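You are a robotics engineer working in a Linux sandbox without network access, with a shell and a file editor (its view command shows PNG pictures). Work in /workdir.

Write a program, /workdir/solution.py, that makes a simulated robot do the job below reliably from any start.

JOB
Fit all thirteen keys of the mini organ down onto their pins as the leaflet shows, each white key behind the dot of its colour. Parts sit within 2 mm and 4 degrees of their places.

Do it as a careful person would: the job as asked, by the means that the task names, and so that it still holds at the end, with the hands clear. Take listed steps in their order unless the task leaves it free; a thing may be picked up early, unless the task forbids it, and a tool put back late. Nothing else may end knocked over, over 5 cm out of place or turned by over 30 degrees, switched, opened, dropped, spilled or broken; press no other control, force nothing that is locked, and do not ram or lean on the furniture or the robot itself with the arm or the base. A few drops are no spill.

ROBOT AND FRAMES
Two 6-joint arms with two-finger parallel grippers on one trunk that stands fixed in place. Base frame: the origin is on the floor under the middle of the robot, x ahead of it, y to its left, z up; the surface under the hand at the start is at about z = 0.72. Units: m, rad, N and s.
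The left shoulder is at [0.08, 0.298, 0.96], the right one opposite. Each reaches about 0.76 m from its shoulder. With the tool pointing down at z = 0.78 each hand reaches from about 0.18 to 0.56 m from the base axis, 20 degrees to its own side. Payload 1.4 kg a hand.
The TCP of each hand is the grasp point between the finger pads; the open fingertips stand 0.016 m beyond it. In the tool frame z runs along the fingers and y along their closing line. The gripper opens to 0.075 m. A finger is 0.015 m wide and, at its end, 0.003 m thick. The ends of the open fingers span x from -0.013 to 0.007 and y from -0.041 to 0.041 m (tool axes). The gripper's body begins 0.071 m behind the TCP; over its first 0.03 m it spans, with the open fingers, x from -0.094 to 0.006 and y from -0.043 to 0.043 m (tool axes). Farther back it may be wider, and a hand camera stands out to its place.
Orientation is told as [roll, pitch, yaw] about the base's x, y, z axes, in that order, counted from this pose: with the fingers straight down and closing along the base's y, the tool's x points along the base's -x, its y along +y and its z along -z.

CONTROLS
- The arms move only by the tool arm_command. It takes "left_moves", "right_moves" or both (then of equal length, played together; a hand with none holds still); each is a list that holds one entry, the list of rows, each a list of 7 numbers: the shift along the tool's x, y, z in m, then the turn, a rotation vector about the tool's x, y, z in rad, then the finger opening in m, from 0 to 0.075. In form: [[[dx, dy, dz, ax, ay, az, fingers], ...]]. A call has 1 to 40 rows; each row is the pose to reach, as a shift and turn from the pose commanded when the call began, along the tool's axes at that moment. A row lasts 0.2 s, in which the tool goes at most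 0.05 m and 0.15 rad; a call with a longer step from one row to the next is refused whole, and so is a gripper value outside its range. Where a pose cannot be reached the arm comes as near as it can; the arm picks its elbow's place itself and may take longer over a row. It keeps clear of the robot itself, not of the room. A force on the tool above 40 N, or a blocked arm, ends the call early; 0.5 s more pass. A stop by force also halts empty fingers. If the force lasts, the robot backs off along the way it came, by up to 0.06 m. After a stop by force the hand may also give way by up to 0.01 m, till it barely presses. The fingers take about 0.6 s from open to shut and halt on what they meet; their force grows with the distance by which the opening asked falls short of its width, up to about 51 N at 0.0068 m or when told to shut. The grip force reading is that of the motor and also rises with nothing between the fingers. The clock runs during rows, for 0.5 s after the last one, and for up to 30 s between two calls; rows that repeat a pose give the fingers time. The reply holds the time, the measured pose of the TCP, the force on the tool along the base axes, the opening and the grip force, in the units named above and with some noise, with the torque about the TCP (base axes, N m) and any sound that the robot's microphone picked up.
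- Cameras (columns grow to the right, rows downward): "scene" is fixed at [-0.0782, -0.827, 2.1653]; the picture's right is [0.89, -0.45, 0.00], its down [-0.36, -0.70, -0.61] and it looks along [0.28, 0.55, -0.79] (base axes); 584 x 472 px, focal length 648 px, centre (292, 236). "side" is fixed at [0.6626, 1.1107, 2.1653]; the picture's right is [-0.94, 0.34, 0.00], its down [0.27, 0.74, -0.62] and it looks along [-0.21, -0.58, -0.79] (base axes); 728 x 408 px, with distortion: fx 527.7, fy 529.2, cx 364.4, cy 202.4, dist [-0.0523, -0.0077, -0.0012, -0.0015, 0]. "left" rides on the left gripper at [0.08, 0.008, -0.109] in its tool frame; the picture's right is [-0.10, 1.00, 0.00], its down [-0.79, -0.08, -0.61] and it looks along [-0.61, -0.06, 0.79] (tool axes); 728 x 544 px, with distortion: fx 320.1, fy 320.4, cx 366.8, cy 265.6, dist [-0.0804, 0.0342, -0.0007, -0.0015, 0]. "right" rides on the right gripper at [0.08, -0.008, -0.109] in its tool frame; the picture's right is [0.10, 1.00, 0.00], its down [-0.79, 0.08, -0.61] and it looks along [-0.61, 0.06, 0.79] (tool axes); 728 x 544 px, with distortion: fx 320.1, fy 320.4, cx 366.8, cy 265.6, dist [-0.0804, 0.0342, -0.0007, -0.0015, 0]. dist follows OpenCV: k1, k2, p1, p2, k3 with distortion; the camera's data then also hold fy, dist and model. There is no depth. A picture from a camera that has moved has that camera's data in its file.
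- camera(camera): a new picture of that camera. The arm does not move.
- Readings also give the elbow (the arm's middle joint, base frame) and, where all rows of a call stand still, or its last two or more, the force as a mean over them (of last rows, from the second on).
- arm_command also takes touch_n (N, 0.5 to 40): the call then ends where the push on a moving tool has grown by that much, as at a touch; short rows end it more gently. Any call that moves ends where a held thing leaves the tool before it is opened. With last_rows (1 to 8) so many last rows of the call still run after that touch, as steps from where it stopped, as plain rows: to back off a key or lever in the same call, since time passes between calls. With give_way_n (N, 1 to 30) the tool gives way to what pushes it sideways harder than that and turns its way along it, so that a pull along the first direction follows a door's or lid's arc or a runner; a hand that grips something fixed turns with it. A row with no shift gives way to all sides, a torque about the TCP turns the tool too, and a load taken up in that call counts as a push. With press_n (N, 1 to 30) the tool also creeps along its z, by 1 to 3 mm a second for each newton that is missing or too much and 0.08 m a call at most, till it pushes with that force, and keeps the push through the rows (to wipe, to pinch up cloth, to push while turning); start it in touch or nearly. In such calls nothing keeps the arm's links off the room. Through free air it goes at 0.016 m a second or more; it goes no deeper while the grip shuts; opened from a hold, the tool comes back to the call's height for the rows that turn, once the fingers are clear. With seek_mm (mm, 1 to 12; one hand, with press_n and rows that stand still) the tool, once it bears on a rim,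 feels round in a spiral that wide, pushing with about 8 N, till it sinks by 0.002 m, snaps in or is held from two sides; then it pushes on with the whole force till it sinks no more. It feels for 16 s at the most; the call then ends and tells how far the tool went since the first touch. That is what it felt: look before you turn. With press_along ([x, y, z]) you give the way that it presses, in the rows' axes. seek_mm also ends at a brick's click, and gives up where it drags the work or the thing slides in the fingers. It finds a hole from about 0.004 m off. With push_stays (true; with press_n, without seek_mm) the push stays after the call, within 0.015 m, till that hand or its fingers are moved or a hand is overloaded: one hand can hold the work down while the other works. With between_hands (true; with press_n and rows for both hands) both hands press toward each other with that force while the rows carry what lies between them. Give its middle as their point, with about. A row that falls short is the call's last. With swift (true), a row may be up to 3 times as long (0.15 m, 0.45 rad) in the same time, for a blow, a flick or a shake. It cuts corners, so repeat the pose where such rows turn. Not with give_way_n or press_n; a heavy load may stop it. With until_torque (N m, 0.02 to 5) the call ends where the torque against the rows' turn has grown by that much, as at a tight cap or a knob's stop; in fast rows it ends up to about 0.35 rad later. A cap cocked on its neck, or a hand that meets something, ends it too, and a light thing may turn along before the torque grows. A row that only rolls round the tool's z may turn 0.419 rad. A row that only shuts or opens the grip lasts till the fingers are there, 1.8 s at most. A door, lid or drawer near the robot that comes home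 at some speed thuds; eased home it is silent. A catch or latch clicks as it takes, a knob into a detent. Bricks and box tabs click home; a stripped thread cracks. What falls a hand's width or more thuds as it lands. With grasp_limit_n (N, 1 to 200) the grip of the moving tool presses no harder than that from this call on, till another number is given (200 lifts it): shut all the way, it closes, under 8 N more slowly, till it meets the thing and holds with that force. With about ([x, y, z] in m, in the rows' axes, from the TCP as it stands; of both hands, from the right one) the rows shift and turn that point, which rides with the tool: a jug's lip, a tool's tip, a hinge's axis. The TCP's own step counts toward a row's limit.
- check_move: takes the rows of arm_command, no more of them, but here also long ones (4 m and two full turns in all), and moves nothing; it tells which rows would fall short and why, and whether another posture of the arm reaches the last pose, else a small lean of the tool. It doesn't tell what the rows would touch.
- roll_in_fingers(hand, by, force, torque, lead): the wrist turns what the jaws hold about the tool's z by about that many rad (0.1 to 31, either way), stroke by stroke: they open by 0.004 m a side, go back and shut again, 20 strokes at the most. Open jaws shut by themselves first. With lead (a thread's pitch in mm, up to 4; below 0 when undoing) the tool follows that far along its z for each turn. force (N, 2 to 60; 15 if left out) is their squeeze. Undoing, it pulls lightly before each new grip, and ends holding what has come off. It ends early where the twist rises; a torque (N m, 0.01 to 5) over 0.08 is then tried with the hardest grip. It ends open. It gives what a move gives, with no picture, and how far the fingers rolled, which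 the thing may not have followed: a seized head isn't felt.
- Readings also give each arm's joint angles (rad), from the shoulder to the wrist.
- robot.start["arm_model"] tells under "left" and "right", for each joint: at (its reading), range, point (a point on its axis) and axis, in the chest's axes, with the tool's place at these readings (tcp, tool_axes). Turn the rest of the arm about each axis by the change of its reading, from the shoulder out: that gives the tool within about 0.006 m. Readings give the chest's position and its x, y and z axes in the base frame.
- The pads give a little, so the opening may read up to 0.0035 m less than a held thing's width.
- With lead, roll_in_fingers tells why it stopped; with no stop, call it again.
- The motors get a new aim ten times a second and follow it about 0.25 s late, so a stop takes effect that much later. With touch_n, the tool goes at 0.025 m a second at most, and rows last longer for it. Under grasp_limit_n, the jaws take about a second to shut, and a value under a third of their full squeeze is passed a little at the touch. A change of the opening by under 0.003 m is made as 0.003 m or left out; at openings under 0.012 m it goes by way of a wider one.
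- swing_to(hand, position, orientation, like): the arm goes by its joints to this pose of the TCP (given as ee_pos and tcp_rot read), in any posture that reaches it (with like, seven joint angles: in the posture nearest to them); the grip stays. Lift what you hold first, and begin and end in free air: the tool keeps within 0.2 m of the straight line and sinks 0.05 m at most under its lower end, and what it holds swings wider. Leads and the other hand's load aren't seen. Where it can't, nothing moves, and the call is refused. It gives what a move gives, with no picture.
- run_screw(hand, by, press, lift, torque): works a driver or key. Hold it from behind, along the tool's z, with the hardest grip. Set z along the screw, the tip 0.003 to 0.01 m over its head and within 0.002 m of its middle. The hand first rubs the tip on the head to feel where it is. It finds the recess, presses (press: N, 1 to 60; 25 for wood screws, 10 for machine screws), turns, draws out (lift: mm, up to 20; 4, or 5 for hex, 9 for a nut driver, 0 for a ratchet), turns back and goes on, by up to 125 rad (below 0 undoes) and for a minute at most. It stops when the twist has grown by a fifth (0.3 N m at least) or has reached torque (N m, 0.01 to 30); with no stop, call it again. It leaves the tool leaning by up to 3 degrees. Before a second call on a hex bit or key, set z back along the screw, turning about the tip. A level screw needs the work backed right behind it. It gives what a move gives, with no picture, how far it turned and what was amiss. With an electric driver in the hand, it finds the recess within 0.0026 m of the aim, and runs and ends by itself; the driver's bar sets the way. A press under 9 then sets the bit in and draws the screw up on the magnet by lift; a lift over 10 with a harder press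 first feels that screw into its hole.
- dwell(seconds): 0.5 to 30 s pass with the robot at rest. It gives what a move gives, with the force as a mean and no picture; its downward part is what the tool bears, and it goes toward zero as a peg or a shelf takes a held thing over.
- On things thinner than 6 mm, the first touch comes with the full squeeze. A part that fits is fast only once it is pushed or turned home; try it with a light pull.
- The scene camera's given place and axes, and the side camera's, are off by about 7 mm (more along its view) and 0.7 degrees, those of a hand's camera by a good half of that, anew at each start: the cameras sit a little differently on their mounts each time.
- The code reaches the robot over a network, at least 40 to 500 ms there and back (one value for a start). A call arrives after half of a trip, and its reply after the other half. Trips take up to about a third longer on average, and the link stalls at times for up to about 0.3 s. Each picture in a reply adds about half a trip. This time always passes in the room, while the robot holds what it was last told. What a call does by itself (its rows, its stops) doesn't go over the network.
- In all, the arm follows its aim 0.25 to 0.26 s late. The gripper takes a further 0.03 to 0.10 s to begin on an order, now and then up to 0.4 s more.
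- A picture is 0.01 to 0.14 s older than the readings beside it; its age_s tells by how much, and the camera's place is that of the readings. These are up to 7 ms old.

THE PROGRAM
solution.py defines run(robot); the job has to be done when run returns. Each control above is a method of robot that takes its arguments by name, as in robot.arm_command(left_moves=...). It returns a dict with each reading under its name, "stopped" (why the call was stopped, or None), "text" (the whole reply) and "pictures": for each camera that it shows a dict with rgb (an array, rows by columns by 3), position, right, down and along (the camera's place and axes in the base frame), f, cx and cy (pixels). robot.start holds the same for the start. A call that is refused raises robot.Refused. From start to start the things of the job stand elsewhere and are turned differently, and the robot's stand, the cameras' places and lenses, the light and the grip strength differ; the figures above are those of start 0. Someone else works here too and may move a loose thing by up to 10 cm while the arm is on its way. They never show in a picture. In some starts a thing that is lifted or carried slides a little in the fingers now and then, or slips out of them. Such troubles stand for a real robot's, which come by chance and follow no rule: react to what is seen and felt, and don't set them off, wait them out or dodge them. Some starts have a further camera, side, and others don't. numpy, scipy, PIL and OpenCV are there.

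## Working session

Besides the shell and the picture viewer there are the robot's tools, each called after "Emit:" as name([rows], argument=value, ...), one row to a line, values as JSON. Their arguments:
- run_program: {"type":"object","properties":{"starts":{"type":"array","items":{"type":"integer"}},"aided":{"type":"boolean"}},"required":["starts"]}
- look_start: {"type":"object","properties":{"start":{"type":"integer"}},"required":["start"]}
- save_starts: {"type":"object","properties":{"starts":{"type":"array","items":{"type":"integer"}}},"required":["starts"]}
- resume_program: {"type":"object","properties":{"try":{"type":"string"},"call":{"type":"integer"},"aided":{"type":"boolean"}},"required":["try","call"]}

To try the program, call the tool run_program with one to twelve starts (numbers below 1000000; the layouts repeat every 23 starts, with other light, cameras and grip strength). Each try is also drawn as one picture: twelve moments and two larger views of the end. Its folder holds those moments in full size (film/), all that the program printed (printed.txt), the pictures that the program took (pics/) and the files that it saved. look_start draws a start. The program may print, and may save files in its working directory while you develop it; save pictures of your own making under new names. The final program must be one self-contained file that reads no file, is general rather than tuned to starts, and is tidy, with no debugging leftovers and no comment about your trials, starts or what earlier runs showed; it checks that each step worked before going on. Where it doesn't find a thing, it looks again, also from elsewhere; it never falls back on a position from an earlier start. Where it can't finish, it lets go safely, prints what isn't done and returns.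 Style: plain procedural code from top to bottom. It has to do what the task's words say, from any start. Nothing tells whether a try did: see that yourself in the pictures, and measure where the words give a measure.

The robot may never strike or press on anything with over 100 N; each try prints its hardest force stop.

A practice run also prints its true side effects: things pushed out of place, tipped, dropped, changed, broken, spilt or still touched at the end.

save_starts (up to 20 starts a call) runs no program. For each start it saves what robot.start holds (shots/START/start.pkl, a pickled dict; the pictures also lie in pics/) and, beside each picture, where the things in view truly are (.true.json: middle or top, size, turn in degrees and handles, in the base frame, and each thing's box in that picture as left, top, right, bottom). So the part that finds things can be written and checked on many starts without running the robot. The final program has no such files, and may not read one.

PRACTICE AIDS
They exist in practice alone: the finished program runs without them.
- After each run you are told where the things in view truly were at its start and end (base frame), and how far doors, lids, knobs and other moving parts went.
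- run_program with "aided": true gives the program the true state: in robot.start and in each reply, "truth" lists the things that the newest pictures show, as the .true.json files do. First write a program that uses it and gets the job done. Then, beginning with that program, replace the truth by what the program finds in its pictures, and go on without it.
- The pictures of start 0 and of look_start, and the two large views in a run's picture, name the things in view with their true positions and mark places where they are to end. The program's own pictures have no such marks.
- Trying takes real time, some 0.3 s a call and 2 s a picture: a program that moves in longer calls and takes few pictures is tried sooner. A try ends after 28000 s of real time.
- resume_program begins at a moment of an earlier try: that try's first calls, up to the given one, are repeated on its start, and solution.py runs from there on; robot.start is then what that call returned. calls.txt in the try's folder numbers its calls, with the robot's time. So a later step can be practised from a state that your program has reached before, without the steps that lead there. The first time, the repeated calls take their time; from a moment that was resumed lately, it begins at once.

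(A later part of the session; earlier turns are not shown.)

```bash
cd /workdir; ls; wc -l src/*; cat mk.sh; cat lg.sh
```

```text
best.pkl
bestsharpany.pkl
bundle.pkl
devhook.py
dirs.npy
dsets.py
dv.py
e1.py
e2.py
e3.py
e4.py
ed.py
exp1.py
exp2.py
exp3.py
exp4.py
exp5.py
exp6.py
extra.json
geo.py
guesses.pkl
k0.py
kin.py
lg.sh
lib0.py
lib1.py
mk.sh
o1
o2
old_f_work.py
pics
poses.pkl
runs
sharpset.pkl
shots
solution.py
src
src_c4
src_c5a
src_c6a
st1.py
start0
summ.py
sv.py
t1.out
t1.py
t10.py
t11.py
t12.py
t13.py
t14.out
t14.py
t15.py
t16.py
t17.py
t18.py
t19.py
t2.py
t20.py
t21.py
t22.py
t23.py
t24.py
t25.py
t26.py
t27.py
t28.py
t29.py
t3.py
t30.py
t31.py
t32.py
t33.py
t34.py
t35.py
t36.py
t37.py
t38.py
t39.py
t4.py
t40.py
t41.py
t42.py
t43.py
t44.py
t45.py
t5.py
t6.py
t7.py
t8.py
t9.py
v
vis.py
vw.py
x1.py
x2.py
x2a.py
x3.py
x3a.py
  332 src/a_base.py
  184 src/b_shapes.py
  192 src/c_vision.py
  149 src/d_calib.py
  396 src/e_survey.py
  168 src/f_plan.py
  329 src/g_work.py
   49 src/z_run.py
 1799 total
#!/bin/bash
# ./mk.sh [rundir call]  -> dev build, optionally resuming from a saved state
cd /workdir; cat src/[a-z]_*.py devhook.py > solution.py
[ -n "$1" ] && echo "RESUME=('$1',$2)" >> solution.py
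[ -n "$3" ] && cat $3 >> solution.py
python3 -m pyflakes solution.py 2>/dev/null | grep -v -e redefinition -e 'imported but' ; python3 -c "import ast;ast.parse(open('solution.py').read())"
#!/bin/bash
# ./lg.sh runno [start] : troubles only, capped
for d in /workdir/runs/$(printf %03d $1)_start${2:-*}; do echo "## $(basename $d)"
grep -e TROUBLE -e STOP -e SEEN -e END -e Error -e 'resight.*False' -e NOTE $d/log.txt | grep -v -E 'SEEN.*0\.7(46|52)\] -(89|90|91)\.0 tilt 0' | sed -e 's/-dot key//' -e 's/  */ /g' | cut -c1-130 | head -${3:-14}
done
```

```bash
cd /workdir; cat src/a_base.py src/b_shapes.py
```

```text
"""Fit the thirteen keys of the mini organ onto their pins.

The hand cameras do all the measuring: edge models of the frame and the keys are fitted to their
pictures. The frame also serves to calibrate each arm. Each key is then taken by the top of its
sides, brought over its pins under the eye of the camera, lowered, let go and pressed home.

Poses are 4 x 4 matrices in the base frame. A key's x runs from its front to its rear, the frame's
x from its row of dots to its back; both have y to the left and the origin under their middle.
"""
import cv2
import numpy as np
from scipy.optimize import least_squares
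from scipy.spatial.transform import Rotation

MM = 0.001
DEG = np.pi / 180
DESK = 0.72
RANDOM = np.random.default_rng(0)


class Trouble(Exception):
    """A step did not work out."""


# ---------------------------------------------------------------- poses

def pose(rotation, position):
    T = np.eye(4)
    T[:3, :3], T[:3, 3] = rotation, position
    return T


def inverse(T):
    return pose(T[:3, :3].T, -T[:3, :3].T @ T[:3, 3])


def mapped(T, points):
    return np.asarray(points) @ T[:3, :3].T + T[:3, 3]


def turn(vector):
    return cv2.Rodrigues(np.asarray(vector, float))[0]


def twist(v):
    """Pose from a shift and a rotation vector."""
    return pose(turn(v[3:]), v[:3])


def untwist(T):
    return np.r_[T[:3, 3], Rotation.from_matrix(T[:3, :3]).as_rotvec()]


def shift(x=0.0, y=0.0, z=0.0):
    return pose(np.eye(3), [x, y, z])


def on_desk(x, y, yaw):
    return pose(turn([0, 0, yaw]), [x, y, DESK])


def yaw_of(T):
    return np.arctan2(T[1, 0], T[0, 0])


def tilt_of(T):
    return np.arccos(min(T[2, 2], 1.0))


def tool_pose(position, pitch=0.0, yaw=0.0, roll=0.0):
    return pose(Rotation.from_euler('xyz', [roll, pitch, yaw]).as_matrix() * [-1, 1, -1], position)


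def tool_angles(T):
    """Roll, pitch and yaw of a tool pose."""
    return Rotation.from_matrix(T[:3, :3] * [-1, 1, -1]).as_euler('xyz')


def spread(x, y, z, roll, pitch, yaw):
    """Uncertainty of a pose along and about its own axes, from mm and degrees."""
    return np.array([x * MM, y * MM, z * MM, roll * DEG, pitch * DEG, yaw * DEG])


def nearest_rotation(axes):
    u, _, vt = np.linalg.svd(np.array(axes, float).T)
    return u @ vt


# ---------------------------------------------------------------- arms

JOINTS = [0, 1, 3, 4, 5, 6]
ELBOW_BENT, ELBOW_EASY = 0.5, 0.85
# Front and top of the shelf that carries the arms, and how far they keep their cameras from it.
SHELF_FRONT, SHELF_TOP, SHELF_BERTH = 0.168, 0.838, 0.029
# How far friction keeps each motor behind its aim, and how far its gears let the arm lag behind the motor.
FRICTION = np.array([2.4, 6.0, 3.2, 3.2, 2.6, 2.6]) / 1000
BACKLASH = np.array([2.5, 0, 0, 0, 0, 0]) / 1000


def make_hand(robot, name):
    model = robot.start['arm_model'][name]
    chest = np.array(robot.start['chest position'])
    axes = np.array(model['axis'])[JOINTS]
    hand = dict(robot=robot, name=name, side=1 if name == 'left' else -1,
                zero=np.array(model['at'])[JOINTS], limits=np.array(model['range'])[JOINTS],
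                pivots=np.array(model['point'])[JOINTS] + chest,
                axes=axes / np.linalg.norm(axes, axis=1)[:, None],
                home=pose(nearest_rotation(model['tool_axes']), model['tcp'] + chest),
                error=np.zeros(18), opening=0.075, key=None, grip=None, parked=False, partner=None)
    hand['q'] = hand['zero']
    note_reading(hand, robot.start)
    hand['aim'], hand['slack'] = hand['motors'], np.zeros(6)
    hand['mount'] = inverse(chain_pose(hand, hand['motors'])[0]) @ given_camera_pose(robot.start['pictures'][name])
    hand['tip'] = inverse(hand['mount']) @ shift(5 * MM, 0, 16 * MM)
    return hand


def given_camera_pose(picture):
    return pose(nearest_rotation([picture['right'], picture['down'], picture['along']]), picture['position'])


def chain_pose(hand, q):
    """Tool pose at these joint angles, and its Jacobian."""
    T, axes, pivots = np.eye(4), [], []
    for axis, pivot, angle in zip(hand['axes'], hand['pivots'], q - hand['zero']):
        axes.append(T[:3, :3] @ axis)
        pivots.append(mapped(T, pivot))
        R = turn(axis * angle)
        T = T @ pose(R, pivot - R @ pivot)
    T = T @ hand['home']
    return T, np.vstack([np.cross(axes, T[:3, 3] - pivots).T, np.transpose(axes)])


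def solve_joints(hand, goal, q, margin):
    """Joint angles that come nearest to a tool pose, and how far they miss it."""
    weight = np.array([1, 1, 1, 0.2, 0.2, 0.2])
    for _ in range(30):
        T, J = chain_pose(hand, q)
        miss = weight * np.r_[goal[:3, 3] - T[:3, 3], untwist(goal @ inverse(T))[3:]]
        if np.linalg.norm(miss) < 1e-5:
            break
        J = J * weight[:, None]
        step = np.linalg.solve(J.T @ J + 1e-5 * np.eye(6), J.T @ miss)
        q = np.clip(q + step * min(1, 0.5 / np.abs(step).max()),
                    hand['limits'][:, 0] + margin, hand['limits'][:, 1] - margin)
    return q, np.linalg.norm(miss)


def note_tool_pose(hand, T, guess):
    """Keep the angles of the motors, and those of the joints that they drive."""
    hand['motors'] = solve_joints(hand, T, guess, -0.1)[0]
    hand['q'] = np.clip(hand['q'], hand['motors'] - BACKLASH, hand['motors'] + BACKLASH)


def note_reading(hand, reply):
    name = hand['name']
    roll, pitch, yaw = reply[name + '_tcp_rot']
    note_tool_pose(hand, tool_pose(reply[name + '_ee_pos'], pitch, yaw, roll), np.array(reply[name + '_joint angles'])[JOINTS])
    hand['gap'] = reply[name + '_finger_gap']


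def camera_pose(hand, q, error):
    """Where the camera truly is, given the errors of the arm's base, joints and camera mount."""
    return twist(error[:6]) @ chain_pose(hand, q + error[6:12])[0] @ hand['mount'] @ twist(error[12:])


def tip_pose(hand):
    """True pose of the fingertips: tool axes, at the corner of the pads that faces the camera."""
    return camera_pose(hand, hand['q'], hand['error']) @ hand['tip']


def joints_for(hand, goal, margin=0.0):
    """Joint readings that bring the fingertips to a pose, or None if it is out of reach."""
    error = hand['error']
    tool = inverse(twist(error[:6])) @ goal @ inverse(hand['mount'] @ twist(error[12:]) @ hand['tip'])
    q, miss = solve_joints(hand, tool, hand['zero'], -0.1)
    q = q - error[6:12]
    inside = np.all((q > hand['limits'][:, 0] + margin) & (q < hand['limits'][:, 1] - margin))
    return q if miss < 1e-4 and inside and q[2] > ELBOW_BENT + margin else None


def clears_shelf(hand, q):
    body = [(x, y, -0.085) for x in (0, -0.085) for y in (-0.03, 0.03)]
    corners = mapped(chain_pose(hand, q)[0], [hand['mount'][:3, 3], *body])
    return np.all((corners[:, 0] > SHELF_FRONT + SHELF_BERTH) | (corners[:, 2] > SHELF_TOP + SHELF_BERTH))


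def strain(hand, goal):
    """Zero for a pose in easy reach, more as the elbow straightens, and infinite out of reach."""
    q = joints_for(hand, goal, margin=0.08)
    return np.inf if q is None or not clears_shelf(hand, q) else max(0.0, ELBOW_EASY - q[2])


def reachable(hand, goal):
    return strain(hand, goal) < np.inf


def within_reach(hand, goal):
    """The pose, drawn toward the shoulder as far as it takes for the arm to get there."""
    inward = (hand['pivots'][0] - goal[:3, 3]) * [1, 1, 0]
    for share in np.arange(0, 0.4, 0.015):
        if joints_for(hand, shift(*share * inward) @ goal, margin=0.02) is not None:
            return shift(*share * inward) @ goal
    return goal


def reset_aim(hand):
    hand['aim'], hand['slack'] = hand['motors'], np.zeros(6)


def send(hand, rows):
    """Play these rows; tells whether the arm fell short of any."""
    try:
        reply = hand['robot'].arm_command(**{hand['name'] + '_moves': [rows]})
    except hand['robot'].Refused as refusal:
        raise Trouble(f'the {hand["name"]} arm refused a move: {refusal}')
    note_reading(hand, reply)
    if reply['stopped']:
        reset_aim(hand)
        raise Trouble(reply['stopped'])
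    return 'out of reach' in reply['text']


def unwound_angles(hand, T):
    """Tool angles, with the yaw counted the way round that the wrist can turn."""
    roll, pitch, yaw = tool_angles(T)
    x, y, _ = T[:3, 3] - hand['pivots'][0]
    return np.array([roll, pitch, yaw + 2 * np.pi * np.round((np.arctan2(y, x) - yaw) / (2 * np.pi))])


def straight_line(hand, start, end, step):
    first = unwound_angles(hand, start)
    way, angles = end[:3, 3] - start[:3, 3], unwound_angles(hand, end) - first
    count = int(max(np.linalg.norm(way) / step, np.abs(angles).sum() / 0.11) + 1)
    poses = []
    for share in np.arange(1, count + 1) / count:
        roll, pitch, yaw = first + share * angles
        poses.append(tool_pose(start[:3, 3] + share * way, pitch, yaw, roll))
    return poses


def joints_along(hand, start, end, step):
    """Joint angles along the straight line between two postures.

    Where the arm cannot follow it, the line bends toward the way that the joints would take, but never downward."""
    line = straight_line(hand, chain_pose(hand, start)[0], chain_pose(hand, end)[0], step)
    postures = []
    for T, plain in zip(line, np.linspace(start, end, len(line) + 1)[1:]):
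        detour = untwist(inverse(T) @ chain_pose(hand, plain)[0])
        for share in np.linspace(0, 1, 11):
            bent = T @ twist(share * detour)
            bent[2, 3] = max(bent[2, 3], T[2, 3])
            q, miss = solve_joints(hand, bent, plain, -0.02)
            if miss < 1 * MM and q[2] > min(ELBOW_BENT, plain[2]) - 0.05:
                break
        else:
            raise Trouble(f'the {hand["name"]} arm finds no way to its goal')
        postures.append(q)
    return postures


def send_aims(hand, aims):
    """Send aims for the joints as rows, with more rows between them wherever a step would be too long."""
    steps = [hand['aim']]
    for aim in aims:
        stride = untwist(inverse(chain_pose(hand, steps[-1])[0]) @ chain_pose(hand, aim)[0])
        count = int(max(np.linalg.norm(stride[:3]) / 0.043, np.linalg.norm(stride[3:]) / 0.13) + 1)
        steps += list(np.linspace(steps[-1], aim, count + 1)[1:])
    poses = [chain_pose(hand, aim)[0] for aim in steps]
    return any([send(hand, [[*map(float, untwist(inverse(poses[first]) @ T)), float(hand['opening'])]
                            for T in poses[first + 1:first + 41]]) for first in range(0, len(poses) - 1, 40)])


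def move(hand, *goals, step=0.035, opening=None, touching=False):
    """Take the fingertips through poses along straight lines, by so much a row.

    Each joint is aimed ahead by its friction and backlash. Unless the hand may be touching something,
    where it ends up corrects what its aim is taken to be."""
    path = [hand['q']]
    for goal in goals:
        q = joints_for(hand, goal)
        if q is None:
            raise Trouble(f'the {hand["name"]} arm cannot reach {np.round(goal[:3, 3], 3)}')
        path += joints_along(hand, path[-1], q, step)
    if opening is not None:
        hand['opening'] = opening
    slack, expected, aims = hand['slack'], hand['motors'], []
    for before, q in zip(path, path[1:]):
        slack = np.clip(slack + 2000 * (q - before), -1, 1)
        aims.append(q + slack * (FRICTION + BACKLASH))
        expected = np.clip(expected, aims[-1] - FRICTION, aims[-1] + FRICTION)
    fell_short = send_aims(hand, aims)
    surprise = hand['motors'] - expected
    log('      move', (tip_pose(hand)[:3, 3] - goals[-1][:3, 3]) * 1e3, 'inno', surprise * 1e3, 'slack', slack, 'T' if touching else '')
    if fell_short and np.linalg.norm(tip_pose(hand)[:3, 3] - goals[-1][:3, 3]) > 6 * MM:
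        reset_aim(hand)
        raise Trouble(f'the {hand["name"]} arm falls short of {np.round(goals[-1][:3, 3], 3)}')
    trust = 0 if touching else 0.4 if np.abs(surprise).max() < 0.03 else 1
    hand['aim'], hand['slack'] = aims[-1] + trust * surprise, slack


def set_fingers(hand, opening):
    hand['opening'] = opening
    send(hand, [[0.0] * 6 + [float(opening)]] * 3)


def raise_to(hand, height):
    """Straight up, if the fingertips are lower than this over the desk."""
    for _ in range(3):
        tip = tip_pose(hand)
        rise = DESK + height - tip[2, 3]
        if rise < 8 * MM:
            return
        move(hand, within_reach(hand, shift(z=rise) @ tip), step=0.02)


def travel(hand, goal, height=0.07, opening=None):
    """Up to a safe height over the desk, across, and down to the goal."""
    if not hand['partner']['parked']:
        park(hand['partner'])
    hand['parked'] = False
    raise_to(hand, height)
    rise = max(0.0, DESK + height - goal[2, 3])
    move(hand, within_reach(hand, shift(z=rise) @ goal), opening=opening)
    if rise > 0:
        move(hand, goal, step=0.015)


def park(hand):
    raise_to(hand, 0.12)
    move(hand, tool_pose([0.27, hand['side'] * 0.38, 0.97]))
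    hand['parked'] = True


# ---------------------------------------------------------------- shapes, in mm

DOTS = [('red', (220, 55, 45)), ('orange', (255, 120, 40)), ('yellow', (250, 215, 45)), ('green', (65, 190, 55)),
        ('blue', (50, 90, 235)), ('purple', (145, 60, 200)), ('pink', (250, 120, 175)), ('black', (45, 45, 42))]
RAIL_COLOUR, IVORY = (90, 60, 45), (245, 245, 245)
KEY_PITCH = 23.5
SHARP_PLACES = [73.1, 44.4, 2.6, -23.5, -49.6]
SLOT = 14.5
FELT_TOP = 16.0
NOT_YET_SEEN = dict(pose=None, score=0.0, last_pose=None, lead=0.0, quarters=0, crowded=(), barred=(),
                    seated=False, home=False)

# How much more log red, green and blue there is inside an edge than outside. ANY is any change.
WHITE = (0, 0.3, 0.7)
DARK = (-0.7, -0.3, 0)
GREY = (-1, 0.5, 0.5)
SLATE = (-1, 0.3, 0.4)
FELT = (1, -1, 0)
BOARD = (-0.6, 1.5, -0.6)
ANY = (0, 0, 0)
UP = (0, 0, 1)


def edge(a, b, out, face, colour, count, trim=1.5):
    """Points along a straight edge: place, tangent, way out, normal of the face and colour step."""
    a, b = np.array(a, float), np.array(b, float)
    length = np.linalg.norm(b - a)
    along = (b - a) / length
    points = a + np.linspace(trim, length - trim, count)[:, None] * along
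    return np.c_[points * MM, np.tile(np.r_[along, out, face, colour], (count, 1))]


def ring(centre, radius, colour, count):
    a = np.arange(count) * 2 * np.pi / count
    out = np.c_[np.cos(a), np.sin(a), 0 * a]
    return np.c_[(centre + radius * out) * MM, np.cross(UP, out), out, np.tile(np.r_[UP, colour], (count, 1))]


def placed_edges(edges, T):
    directions = edges[:, 3:12].reshape(-1, 3) @ T[:3, :3].T
    return np.c_[mapped(T, edges[:, :3]), directions.reshape(-1, 9), edges[:, 12:]]


def prism(near, far, colours):
    """The edges of every face of a solid between two outlines, which run anticlockwise as seen from the far one.

    The colours are those of the far face, of the side that closes the outline, and of all the rest."""
    faces = [far] + [[near[i - 1], near[i], far[i], far[i - 1]] for i in range(len(near))] + [near[::-1]]
    edges = []
    for index, face in enumerate(map(np.array, faces)):
        normal = np.cross(face, np.roll(face, -1, 0)).sum(0)
        for a, b in zip(face, np.roll(face, -1, 0)):
            length, area = np.linalg.norm(b - a), np.linalg.norm(normal)
            if length > 4 and area > 1:
                out = np.cross(b - a, normal) / length / area
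                edges.append(edge(a, b, out, normal / area, colours[min(index, 2)], int(length / 7) + 4))
    return np.vstack(edges)


def contrast(colour, background):
    step = np.log(colour) - np.log(background)
    step -= 0.6 * step.mean()
    return step / np.linalg.norm(step)


def holes_for(pins):
    upside_down = pose(turn([np.pi, 0, 0]), [0, 0, 0])
    return placed_edges(np.vstack([ring(pin / MM, 1.8, DARK, 10) for pin in pins]), upside_down)


def box(x0, x1, y0, y1, z1):
    return np.array([[x0, y0, 0], [x1, y1, z1]]) * MM


def white_key(index):
    y = (3.5 - index) * KEY_PITCH
    end, neck, half, top = 67.5, -19.5, 11.25, 21.0
    left = min([half] + [s - SLOT / 2 - y for s in SHARP_PLACES if s > y])
    right = max([-half] + [s + SLOT / 2 - y for s in SHARP_PLACES if s < y])
    edges = [ring([-51.4, 0, top], 7.75, ANY, 16),
             edge((-end, half, top), (-end, -half, top), (-1, 0, 0), UP, WHITE, 4),
             edge((-end, half, 0), (-end, -half, 0), (0, 0, -1), (-1, 0, 0), WHITE, 6),
             edge((end, left, top), (end, right, top), (1, 0, 0), UP, WHITE, 6)]
    for s, tail in ((1, left), (-1, right)):
        edges += [edge((-end, s * half, top), (neck, s * half, top), (0, s, 0), UP, WHITE, 14),
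                  edge((neck, tail, top), (end, tail, top), (0, s, 0), UP, WHITE, 24)]
        if abs(tail) < half:
            edges.append(edge((neck, tail, top), (neck, s * half, top), (1, 0, 0), UP, WHITE, 3, trim=1))
    plan = [(-end, -half), (neck, -half), (neck, right), (end, right), (end, left), (neck, left), (neck, half), (-end, half)]
    solid = prism([(*corner, 0) for corner in plan], [(*corner, top) for corner in plan], (WHITE, WHITE, ANY))
    pins = np.array([[-45.5, 0, 0], [55.5, 0, 0]]) * MM
    return dict(name=DOTS[index][0] + '-dot key', sharp=False, edges=np.vstack(edges), edges_in_frame=np.vstack(edges),
                all_edges=np.vstack([ring([-51.4, 0, top], 7.75, contrast(DOTS[index][1], IVORY), 24), solid, holes_for(pins)]),
                boxes=[box(-end, neck, -half, half, top), box(neck, end, right, left, top)],
                length=2 * end * MM, height=top * MM, balance=-4 * MM, grip_depth=7 * MM, grips=np.array([-11, -45, -62, 12, 35]) * MM,
                pins=pins, seat=shift(-16.2 * MM, y * MM, FELT_TOP * MM),
                seeming=shift(-0.5 * MM, 0, 0.5 * MM), index=index, **NOT_YET_SEEN)


def sharp_key():
    end, half, body, brow, crown, top = 42.5, 6.25, 21.1, -36.6, 5.25, 32.2
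    slope = (-1, 0, 0.55)
    edges = [edge((end, crown, top), (end, -crown, top), (1, 0, 0), UP, ANY, 5),
             edge((brow, crown, top), (brow, -crown, top), (-1, 0, 0), UP, ANY, 5),
             edge((-end, half, body), (-end, -half, body), (-1, 0, -1), slope, ANY, 5)]
    for s in (1, -1):
        edges += [edge((brow, s * crown, top), (end, s * crown, top), (0, s, 0), UP, GREY, 22),
                  edge((brow, s * crown, top), (-end, s * half, body), (0, s, 0), slope, ANY, 4),
                  edge((-end, s * half, 0), (end, s * half, 0), (0, 0, -1), (0, s, 0), DARK, 16),
                  edge((s * end, half, 0), (s * end, -half, 0), (0, 0, -1), (s, 0, 0), DARK, 4),
                  edge((end, s * half, 0), (end, s * half, body), (1, 0, 0), (0, s, 0), DARK, 6),
                  edge((end, s * crown, top), (end, s * half, body), (1, 0, 0), (0, s, 0.1), DARK, 3),
                  edge((-end, s * half, 0), (-end, s * half, body), (-1, 0, 0), (0, s, 0), DARK, 6)]
    # Among the white keys it is a dark outline.
    outline = [edge((-end, half, 0), (-end, -half, 0), (0, 0, -1), (-1, 0, 0), DARK, 12), edges[0], edges[2]]
    for s in (1, -1):
        outline += [edge((brow, s * crown, top), (end, s * crown, top), (0, s, 0), UP, DARK, 24),
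                    edge((brow, s * crown, top), (-end, s * half, body), (0, s, 0), slope, DARK, 6),
                    edge((-end, s * half, 0), (-end, s * half, body), (0, s, 0), (-1, 0, 0), DARK, 8)]
    side = np.array([(-end, half, 0), (end, half, 0), (end, crown, top), (brow, crown, top), (-end, half, body)])
    creases = [edge((-end, s * half, body), (end, s * half, body), (0, 0, 1), (0, s, 0), ANY, 14) for s in (1, -1)]
    pins = np.array([[-22.5, 0, 0], [30.5, 0, 0]]) * MM
    return dict(name='sharp key', sharp=True, edges=np.vstack(edges), edges_in_frame=np.vstack(outline),
                all_edges=np.vstack([prism(side, side * [1, -1, 1], [ANY] * 3), *creases, holes_for(pins)]),
                boxes=[box(-end, end, -half, half, body), box(brow, end, -crown, crown, top)],
                length=2 * end * MM, height=top * MM, balance=0.0, grip_depth=12 * MM, grips=np.array([-4, -28, -36, 12, 25]) * MM,
                pins=pins, seat=None,
                seeming=shift(0.4 * MM, 0, -0.2 * MM), **NOT_YET_SEEN)


def upright_shape(key):
    return sharp_key() if key['sharp'] else white_key(key['index'])


def rolled_over(key, quarters):
    """Where a key's own axes are, counted from under its middle, when it lies rolled over by quarter turns."""
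    R = turn([quarters * np.pi / 2, 0, 0])
    corners = np.vstack(upright_shape(key)['boxes']) @ R.T
    return pose(R, [0, -(corners[:, 1].min() + corners[:, 1].max()) / 2, -corners[:, 2].min()])


def described(key, quarters):
    """The same key at the same place, described as a thing that has another of its faces on top."""
    shape, T = upright_shape(key), rolled_over(key, quarters)
    parts = {name: shape[name] for name in ('edges', 'boxes', 'grips', 'grip_depth')}
    if quarters:
        parts.update(edges=placed_edges(shape['all_edges'], T), grips=np.array([13, -32, -39, 21, -11]) * MM, grip_depth=7 * MM,
                     boxes=[np.sort(mapped(T, corners), axis=0) for corners in shape['boxes']])
    return {**key, **parts, 'quarters': quarters, 'pose': key['pose'] @ rolled_over(key, key['quarters']) @ inverse(T)}


def section(key, x):
    """The right side, the left side and the top of a key, at a place along it."""
    x = np.clip(x, -0.49 * key['length'], 0.49 * key['length'])
    parts = np.array([corners for corners in key['boxes'] if corners[0, 0] <= x <= corners[1, 0]])
    return parts[:, 0, 1].min(), parts[:, 1, 1].max(), parts[:, 1, 2].max()


def is_fallen(key):
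    """Whether a key lies other than upright on the desk."""
    return key['quarters'] > 0 or tilt_of(key['pose']) > 5 * DEG or key['pose'][2, 3] > DESK + 8 * MM


def key_frame():
    board, rail, wall = 12.4, 22.4, 94.4

    def across(x, z, out, colour):
        return edge((x, -88, z), (x, 88, z), (out, 0, 0), UP, colour, 30)

    edges = [across(x, FELT_TOP, 1, FELT) for x in (-49.8, -3.7)]
    edges += [across(x, board, -1, (0.4, -1.0, 0)) for x in (-74.1, -24.2, 27.8)]
    edges += [across(49.5, FELT_TOP, 1, (1, -0.3, -0.3)), across(-86.4, rail, 1, (0.3, -1.0, 0))]
    for index, (_, colour) in enumerate(DOTS):
        edges.append(ring([-94.5, (3.5 - index) * KEY_PITCH, rail], 6.5, contrast(colour, RAIL_COLOUR), 12))
    for s in (1, -1):
        edges += [edge((a, s * wall, board), (b, s * wall, board), (0, s, 0), (0, -s, 0), BOARD, 6)
                  for a, b in ((-43, -25), (5, 27))]
        edges += [edge((a, s * wall, FELT_TOP), (b, s * wall, FELT_TOP), (0, s, 0), (0, -s, 0), FELT, 6)
                  for a, b in ((-74, -50), (-24, -4))]
    return dict(name='key frame', edges=np.vstack(edges), pose=None, lost=False,
                boxes=[box(-103, 103, 95, 109, 33), box(-103, 103, -109, -95, 33),
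                       box(-102, -87, -95, 95, rail), box(53, 103, -95, 95, 32)])
```

```bash
cd /workdir; cat src/c_vision.py src/d_calib.py
```

```text
# ---------------------------------------------------------------- fitting shapes to pictures

FINGER_HULLS = [np.array(hull) * MM for hull in (
    [(1, -0.5, 1), (1, 4, 1), (-14, -0.5, 1), (2, -0.5, -25), (2, 6.5, -25), (-28, -0.5, -25)],
    [(2, -0.5, -25), (2, 6.5, -25), (-28, -0.5, -25), (3, -0.5, -85), (3, 23, -70), (3, 26, -85), (-60, -0.5, -75)])]
GRIPPER_BODY = np.array([(x, y, z) for x in (5, -40) for y in (-52, 52) for z in (-80, -110)]) * MM


def look(hand):
    """A new picture from the hand's camera."""
    picture = hand['robot'].camera(camera=hand['name'])['pictures'][hand['name']]
    note_tool_pose(hand, given_camera_pose(picture) @ inverse(hand['mount']), hand['motors'])
    return make_view(hand, picture)


def make_view(hand, picture):
    view = dict(q=hand['q'], pose=camera_pose(hand, hand['q'], hand['error']),
                image=cv2.GaussianBlur(picture['rgb'].astype(np.float32), (0, 0), 0.7),
                lens=np.array([[picture['f'], 0, picture['cx'] - 0.5],
                               [0, picture.get('fy', picture['f']), picture['cy'] - 0.5], [0, 0, 1]]),
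                distortion=np.array(picture.get('dist', [0] * 5), float))
    clear = cv2.copyMakeBorder(past_shelf(hand, view)[5:-5, 5:-5], 5, 5, 5, 5, cv2.BORDER_CONSTANT)
    fingers = [(hull + [0, hand['gap'] / 2, 0]) * [1, s, 1] for hull in FINGER_HULLS for s in (1, -1)]
    for part in fingers + [GRIPPER_BODY]:
        corners = project(view, mapped(hand['tip'], part)).astype(np.int32)
        cv2.fillConvexPoly(clear, cv2.convexHull(corners), 0)
    view['clear'] = clear
    return view


def past_shelf(hand, view):
    """Mask of the pixels that look past the robot's own shelf."""
    height, width = view['image'].shape[:2]
    grid = np.stack(np.meshgrid(np.arange(4, width, 8), np.arange(4, height, 8)), -1)
    camera = chain_pose(hand, hand['q'])[0] @ hand['mount']
    ahead, _, up = camera[:3, :3] @ rays(view, grid).T
    over = camera[2, 3] - SHELF_TOP
    hidden = (over > 0) & (up < 0) & (ahead * over < -up * (SHELF_FRONT + 7 * MM - camera[0, 3]))
    return cv2.resize(np.uint8(~hidden).reshape(grid.shape[:2]), (width, height), interpolation=cv2.INTER_NEAREST)


def project(view, points):
    """Pixels of points given in the camera's frame."""
    depth = np.maximum(points[..., 2], 1e-3)
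    x, y = np.clip(points[..., 0] / depth, -3, 3), np.clip(points[..., 1] / depth, -3, 3)
    k1, k2, p1, p2, k3 = map(float, view['distortion'])
    (fx, _, cx), (_, fy, cy) = view['lens'][:2].tolist()
    r = np.minimum(x * x + y * y, 3.0)
    scale = 1 + r * (k1 + r * (k2 + r * k3))
    return np.stack([fx * (x * scale + 2 * p1 * x * y + p2 * (r + 2 * x * x)) + cx,
                     fy * (y * scale + p1 * (r + 2 * y * y) + 2 * p2 * x * y) + cy], -1)


def rays(view, pixels):
    flat = cv2.undistortPoints(np.array(pixels, float).reshape(-1, 1, 2), view['lens'], view['distortion'])
    out = np.c_[flat[:, 0], np.ones(len(flat))]
    return out / np.linalg.norm(out, axis=1)[:, None]


def sample(image, pixels):
    """Image values at pixels, which come as rows by columns by 2; zero outside the picture."""
    return cv2.remap(image, pixels.astype(np.float32), None, cv2.INTER_LINEAR)


def in_picture(view, points):
    """Which points, given in the camera's frame, the picture shows free of the gripper."""
    u, v = np.clip(project(view, points).round(), 0, np.array(view['clear'].shape[::-1]) - 1).astype(int).T
    return (points[:, 2] > 0.02) & (view['clear'][v, u] > 0)


def unhidden(view, points, solids):
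    """Which points have none of these boxes between them and the camera."""
    camera, seen = view['pose'][:3, 3], np.ones(len(points), bool)
    distance = np.linalg.norm(points - camera, axis=1)
    for place, corners in solids:
        ray = (points - camera) @ place[:3, :3] + 1e-9
        a, b = (corners - mapped(inverse(place), camera))[:, None] / ray
        enter, leave = np.minimum(a, b).max(1), np.maximum(a, b).min(1)
        seen &= ~((enter < leave) & (leave > 0) & (enter < 1 - 3 * MM / distance))
    return seen


def visible(view, edges, T, solids):
    """Which edge points face the camera and are hidden neither by the gripper nor by a solid."""
    local = placed_edges(edges, inverse(view['pose']) @ T)
    points = local[:, :3]
    facing = (local[:, 9:12] * points).sum(1) < -0.05 * np.linalg.norm(points, axis=1)
    return facing & in_picture(view, points) & unhidden(view, mapped(T, edges[:, :3]), solids)


def colour_step(step, colours):
    """Size of a step in log colour, of the kind that each edge expects."""
    return np.where(np.any(colours, axis=-1), (step * colours).sum(-1), 0.6 * np.linalg.norm(step, axis=-1))


def find_edges(view, pixels, normals, colours, reach):
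    """The picture's edge near each model point: its offset in pixels, its strength and its glare."""
    k = np.arange(-reach - 3, reach + 4)
    line = pixels[:, None] + k[:, None] * normals[:, None]
    aside = 1.2 * normals[:, None, ::-1] * [1, -1]
    profile = sum(sample(view['image'], line + s * aside) for s in (-1, 0, 1)) / 3
    logs = np.log(profile + 6)
    step = colour_step(logs[:, :-2] - logs[:, 2:], colours[:, None])
    inner = step[:, 2:-2]
    merit = np.sqrt(np.maximum(inner, 0)) * (inner >= step[:, 1:-3]) * (inner >= step[:, 3:-1])
    merit *= np.exp(-0.5 * (k[3:-3] / reach) ** 2)
    best, rows = merit.argmax(1) + 3, np.arange(len(pixels))
    window = profile[rows[:, None], best[:, None] + np.arange(-3, 4)]
    rise = window[:, 1] - window[:, 5]
    slope = np.maximum(((window[:, :-1] - window[:, 1:]) * rise[:, None]).sum(2), 0) ** 2
    offset = k[best] + slope @ (np.arange(6) - 2.5) / (slope.sum(1) + 1e-9)
    glare = ((window[:, 0] / 255) ** 4 - (window[:, 6] / 255) ** 4).mean(1)
    return offset, np.where(merit.max(1) > 0, step[rows, best - 1], 0), glare


def fit(view, edges, expected, leeway, solids=(), start=None, reaches=(5, 3, 2, 2)):
    """Pose that best lays the edges on the picture, with a pull toward the expected pose.

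    Also tells what share of the visible edge points found an edge, how many those are, and how
    firmly the picture fixes the pose."""
    T = expected if start is None else start
    for reach in reaches:
        used = edges[visible(view, edges, T, solids)]
        if len(used) < 12:
            return dict(pose=T, support=0.0, count=0, firmness=np.zeros((6, 6)))
        to_camera = inverse(view['pose']) @ T
        pixels = project(view, mapped(to_camera, used[:, :3]))
        flow = np.stack([project(view, mapped(to_camera, used[:, :3] + d)) - pixels for d in np.eye(3) * 1e-6], 2) / 1e-6
        normals = np.einsum('nij,nj->ni', flow, used[:, 3:6])[:, ::-1] * [1, -1]
        normals *= np.sign(np.einsum('ni,nij,nj->n', normals, flow, used[:, 6:9]))[:, None]
        normals /= np.linalg.norm(normals, axis=1)[:, None] + 1e-12
        offset, strength, glare = find_edges(view, pixels, normals, used[:, 12:], reach)
        gain = np.einsum('ni,nij->nj', normals, flow)
        # The seventh unknown is how far overexposed white bleeds over its edges.
        J = np.c_[gain, np.cross(used[:, :3], gain), glare]
        pull, drift = 1 / np.r_[leeway, 0.4] ** 2, np.r_[untwist(inverse(expected) @ T), -0.25]
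        change = np.r_[np.zeros(6), 0.25]
        for _ in range(4):
            miss = offset - J @ change
            weight = 2 * np.minimum(strength / 0.3, 1) * (strength > 0.08) / (1 + (miss / (0.3 * reach)) ** 2) ** 2
            firmness = (J.T * weight) @ J
            change = np.linalg.solve(firmness + np.diag(pull), (J.T * weight) @ offset - pull * drift)
        T = T @ twist(change[:6])
    found = (np.abs(offset - J @ change) < 1) & (strength > 0.08)
    return dict(pose=T, support=found.mean(), count=int(found.sum()), firmness=firmness[:6, :6])


def merit_of(result):
    return result['count'] * result['support']


def rate(view, edges, poses, width):
    """Rough score of many poses at once: the mean colour step across the edges, within this width."""
    poses = (inverse(view['pose']) @ poses).astype(np.float32)
    edges = edges.astype(np.float32)
    if 'logs' not in view:
        view['logs'] = np.dstack([np.log(cv2.GaussianBlur(view['image'], (0, 0), 0.8) + 6), view['clear']])
    scores = [np.zeros(0)]
    for part in (poses[first:first + 4000] for first in range(0, len(poses), 4000)):
        back = part[:, :3, :3].transpose(0, 2, 1)
        points, out = edges[:, :3] @ back + part[:, None, :3, 3], edges[:, 6:9] @ back * np.float32(width)
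        inside, outside = (sample(view['logs'], project(view, points + s * out)) for s in (-1, 1))
        seen = inside[..., 3] * outside[..., 3] * ((edges[:, 9:12] @ back * points).sum(2) < 0)
        step = np.clip(colour_step((inside - outside)[..., :3], edges[:, 12:]), -0.3, 0.5)
        scores.append((step * seen).sum(1) / np.maximum(seen.sum(1), 0.5 * len(edges)))
    return np.concatenate(scores)


def scattered(T, leeway, count):
    """Poses strewn about a pose, itself the first."""
    changes = RANDOM.normal(size=(count, 6)) * leeway
    changes[0] = 0
    poses = np.tile(np.eye(4), (count, 1, 1))
    poses[:, :3, :3], poses[:, :3, 3] = Rotation.from_rotvec(changes[:, 3:]).as_matrix(), changes[:, :3]
    return T @ poses


def search(view, edges, expected, leeway, solids=(), tries=6):
    """Like fit, where the pose may be too far off for the nearest edges to be the right ones."""
    fits = [fit(view, edges, expected, leeway, solids)]
    used = edges[visible(view, edges, expected, solids)]
    if len(used) >= 12:
        used = used[::len(used) // 70 + 1]
        poses = scattered(expected, leeway, 800 * tries)
        for T in poses[np.argsort(-rate(view, used, poses, 4 * MM))[:tries]]:
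            for share, width in ((0.4, 3 * MM), (0.15, 1.5 * MM)):
                poses = scattered(T, leeway * share, 500)
                T = poses[rate(view, used, poses, width).argmax()]
            fits.append(fit(view, edges, expected, leeway, solids, start=T, reaches=(8, 5, 3, 2, 2)))
    return max(fits, key=merit_of)


# ---------------------------------------------------------------- calibration

ERROR_SIZE = np.r_[spread(30, 30, 5, 0.3, 0.3, 4), np.full(6, 2.5 * DEG), spread(5, 5, 5, 0.6, 0.6, 0.6)]
# Distance, pitch, yaw and roll of the looks at the frame, for the left hand.
CALIBRATION_LOOKS = [(0.20, 0.0, 0.0, 0.0), (0.11, 0.2, 0.0, 0.0), (0.12, -0.1, -0.8, 0.0), (0.22, -0.1, -0.5, -0.5),
                     (0.12, -0.2, 0.6, -0.3), (0.12, -0.55, 0.0, 0.0), (0.18, -0.5, 0.3, -0.6), (0.09, 0.0, 0.0, 0.0)]


def viewpoint(hand, target, distance, pitch=0.0, yaw=0.0, roll=0.0):
    """A pose from which the fingers point at a place, leaning as much more as the reach calls for."""
    for lean in np.arange(pitch, -1.0, -0.1):
        goal = tool_pose(target, lean, yaw, roll) @ shift(z=-distance)
        if reachable(hand, goal):
            return goal
    return None


def look_from(hand, goal, opening=None):
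    """A view from this pose, or None if there is no such pose or the arm does not get there."""
    if goal is None:
        return None
    try:
        travel(hand, goal, height=0.1, opening=opening)
    except Trouble as trouble:
        log('TROUBLE', trouble)
        return None
    return look(hand)


def fingertip_pixel(darker, guess):
    """End of the finger that points upward near a pixel."""
    u, v = int(guess[0]) - 40, int(guess[1]) - 40
    patch = darker[v:v + 100, u:u + 80]
    count, labels, stats, _ = cv2.connectedComponentsWithStats((patch > 0.45).astype(np.uint8))
    if count < 2:
        return None
    finger = 1 + stats[1:, cv2.CC_STAT_AREA].argmax()
    row = v + stats[finger, cv2.CC_STAT_TOP]
    column = u + int(np.nonzero(labels[row - v] == finger)[0].mean())
    end = darker[row - 3:row + 6, column - 9:column + 10]
    end = np.where(end > 0.15, end, 0)
    return column + end[3:7].sum(0) @ np.arange(-9, 10) / end[3:7].sum(), row + 5.5 - end.max(1).sum() / end.max()


def find_fingertips(hand):
    """Place the fingertips in the camera's frame, by what opening them hides of a bright background."""
    nominal = hand['tip']
    for pitch, yaw in ((-1.1, 0.0), (-1.1, -0.4), (-1.1, 0.4), (-0.7, 0.0), (-1.4, 0.0)):
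        travel(hand, tool_pose([0.42, hand['side'] * 0.25, 1.15], pitch, yaw), opening=0.0)
        set_fingers(hand, 0.0)
        shut = look(hand)['image'].mean(2)
        set_fingers(hand, 0.075)
        view = look(hand)
        darker = np.clip(1 - view['image'].mean(2) / np.maximum(shut, 1), 0, 1)
        half = nominal[:3, 1] * (hand['gap'] / 2 + 1.65 * MM)
        pixels = [fingertip_pixel(darker, project(view, nominal[:3, 3] + s * half)) for s in (1, -1)]
        if None in pixels:
            continue
        across = [np.eye(3) - np.outer(ray, ray) for ray in rays(view, pixels)]
        middle, miss = np.linalg.lstsq(np.vstack(across), np.r_[-across[0] @ half, across[1] @ half], rcond=None)[:2]
        if miss.sum() < (1.2 * MM) ** 2 and np.linalg.norm(middle - nominal[:3, 3]) < 16 * MM:
            hand['tip'] = pose(nominal[:3, :3], middle) @ shift(z=1.3 * MM)
            return
    raise Trouble(f'the {hand["name"]} camera does not show its fingertips')


def desk_poses(xs, ys, yaws):
    x, y, yaw = (a.ravel() for a in np.meshgrid(xs, ys, yaws, indexing='ij'))
    poses = np.tile(np.eye(4), (len(x), 1, 1))
    poses[:, 0, 0] = poses[:, 1, 1] = np.cos(yaw)
    poses[:, 1, 0], poses[:, 0, 1] = np.sin(yaw), -np.sin(yaw)
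    poses[:, 0, 3], poses[:, 1, 3], poses[:, 2, 3] = x, y, DESK
    return poses


def peaks(poses, scores, apart, count, arm=0.0):
    """The best poses that lie at least so far apart; a difference in heading counts as it shows at the end of an arm."""
    chosen, scores = [], scores.copy()
    while len(chosen) < count and scores.max(initial=0) > 0:
        T = poses[scores.argmax()]
        scores[np.linalg.norm(poses[:, :3, 3] - T[:3, 3], axis=1) + arm * np.abs(poses[:, :3, 0] @ T[:3, 1]) < apart] = 0
        chosen.append(T)
    return chosen


def levelled(T):
    return on_desk(T[0, 3], T[1, 3], yaw_of(T))


def is_frame(result):
    return result['support'] > 0.6 and result['count'] > 140


def spot_frame(view, edges, poses):
    """The frame's fit, starting from the likeliest of these poses, or None if the picture does not show it."""
    starts = peaks(poses, rate(view, edges[::4], poses, 6 * MM), 0.03, 6)
    fits = [search(view, edges, T, spread(12, 18, 10, 3, 3, 3), tries=10) for T in starts]
    return max(filter(is_frame, fits), key=merit_of, default=None)


def discover_frame(hand, frame):
    """Look over the desk until the frame shows; gives the view and the fit."""
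    poses = desk_poses(np.arange(0.3, 0.75, 0.006), np.arange(-0.3, 0.35, 0.012), np.arange(-32, 33, 8) * DEG)
    for x, y, pitch in ((0.36, 0.12, -0.2), (0.42, 0.0, -0.4), (0.28, 0.05, 0.0), (0.40, 0.28, -0.2)):
        view = look_from(hand, tool_pose([x, hand['side'] * y, 0.95], pitch), opening=0.0)
        result = view and spot_frame(view, frame['edges'], poses)
        if result:
            return view, result
    raise Trouble(f'the {hand["name"]} camera does not find the key frame')


def note_sight(hand, frame, sights, view, result):
    """Add one sight of the frame and work out the arm's errors anew from all of them."""
    noise = np.linalg.inv(result['firmness'] + np.eye(6)) + np.diag(spread(0.6, 0.6, 0.6, 0.15, 0.15, 0.15) ** 2)
    sights.append((view['q'], inverse(result['pose']) @ view['pose'], np.linalg.cholesky(np.linalg.inv(noise)).T))

    def misfit(scaled):
        rows = [weight @ untwist(seen @ inverse(camera_pose(hand, q, scaled * ERROR_SIZE)) @ frame['pose'])
                for q, seen, weight in sights]
        return np.r_[np.ravel(rows), scaled]

    hand['error'] = least_squares(misfit, hand['error'] / ERROR_SIZE, loss='soft_l1', f_scale=2).x * ERROR_SIZE


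def calibrate(hand, frame):
    """Look at the frame from several sides to learn how the arm's readings differ from the truth."""
    find_fingertips(hand)
    view, result = discover_frame(hand, frame)
    first = frame['pose'] is None
    if first:
        frame['pose'] = levelled(result['pose'])
    sights = []
    note_sight(hand, frame, sights, view, result)
    for distance, pitch, yaw, roll in CALIBRATION_LOOKS:
        target = mapped(frame['pose'], [-0.03, 0, 0.02])
        view = look_from(hand, viewpoint(hand, target, distance, pitch, yaw * hand['side'], roll * hand['side']))
        if view is None:
            continue
        result = search(view, frame['edges'], frame['pose'], spread(8, 8, 6, 2, 2, 2), tries=12)
        if is_frame(result):
            note_sight(hand, frame, sights, view, result)
    if len(sights) < 4:
        raise Trouble(f'the {hand["name"]} camera saw too little of the key frame')
    if first:
        centred = levelled(inverse(twist(hand['error'][:6])) @ frame['pose'])
        hand['error'][:6] = untwist(centred @ inverse(frame['pose']) @ twist(hand['error'][:6]))
        frame['pose'] = centred
```

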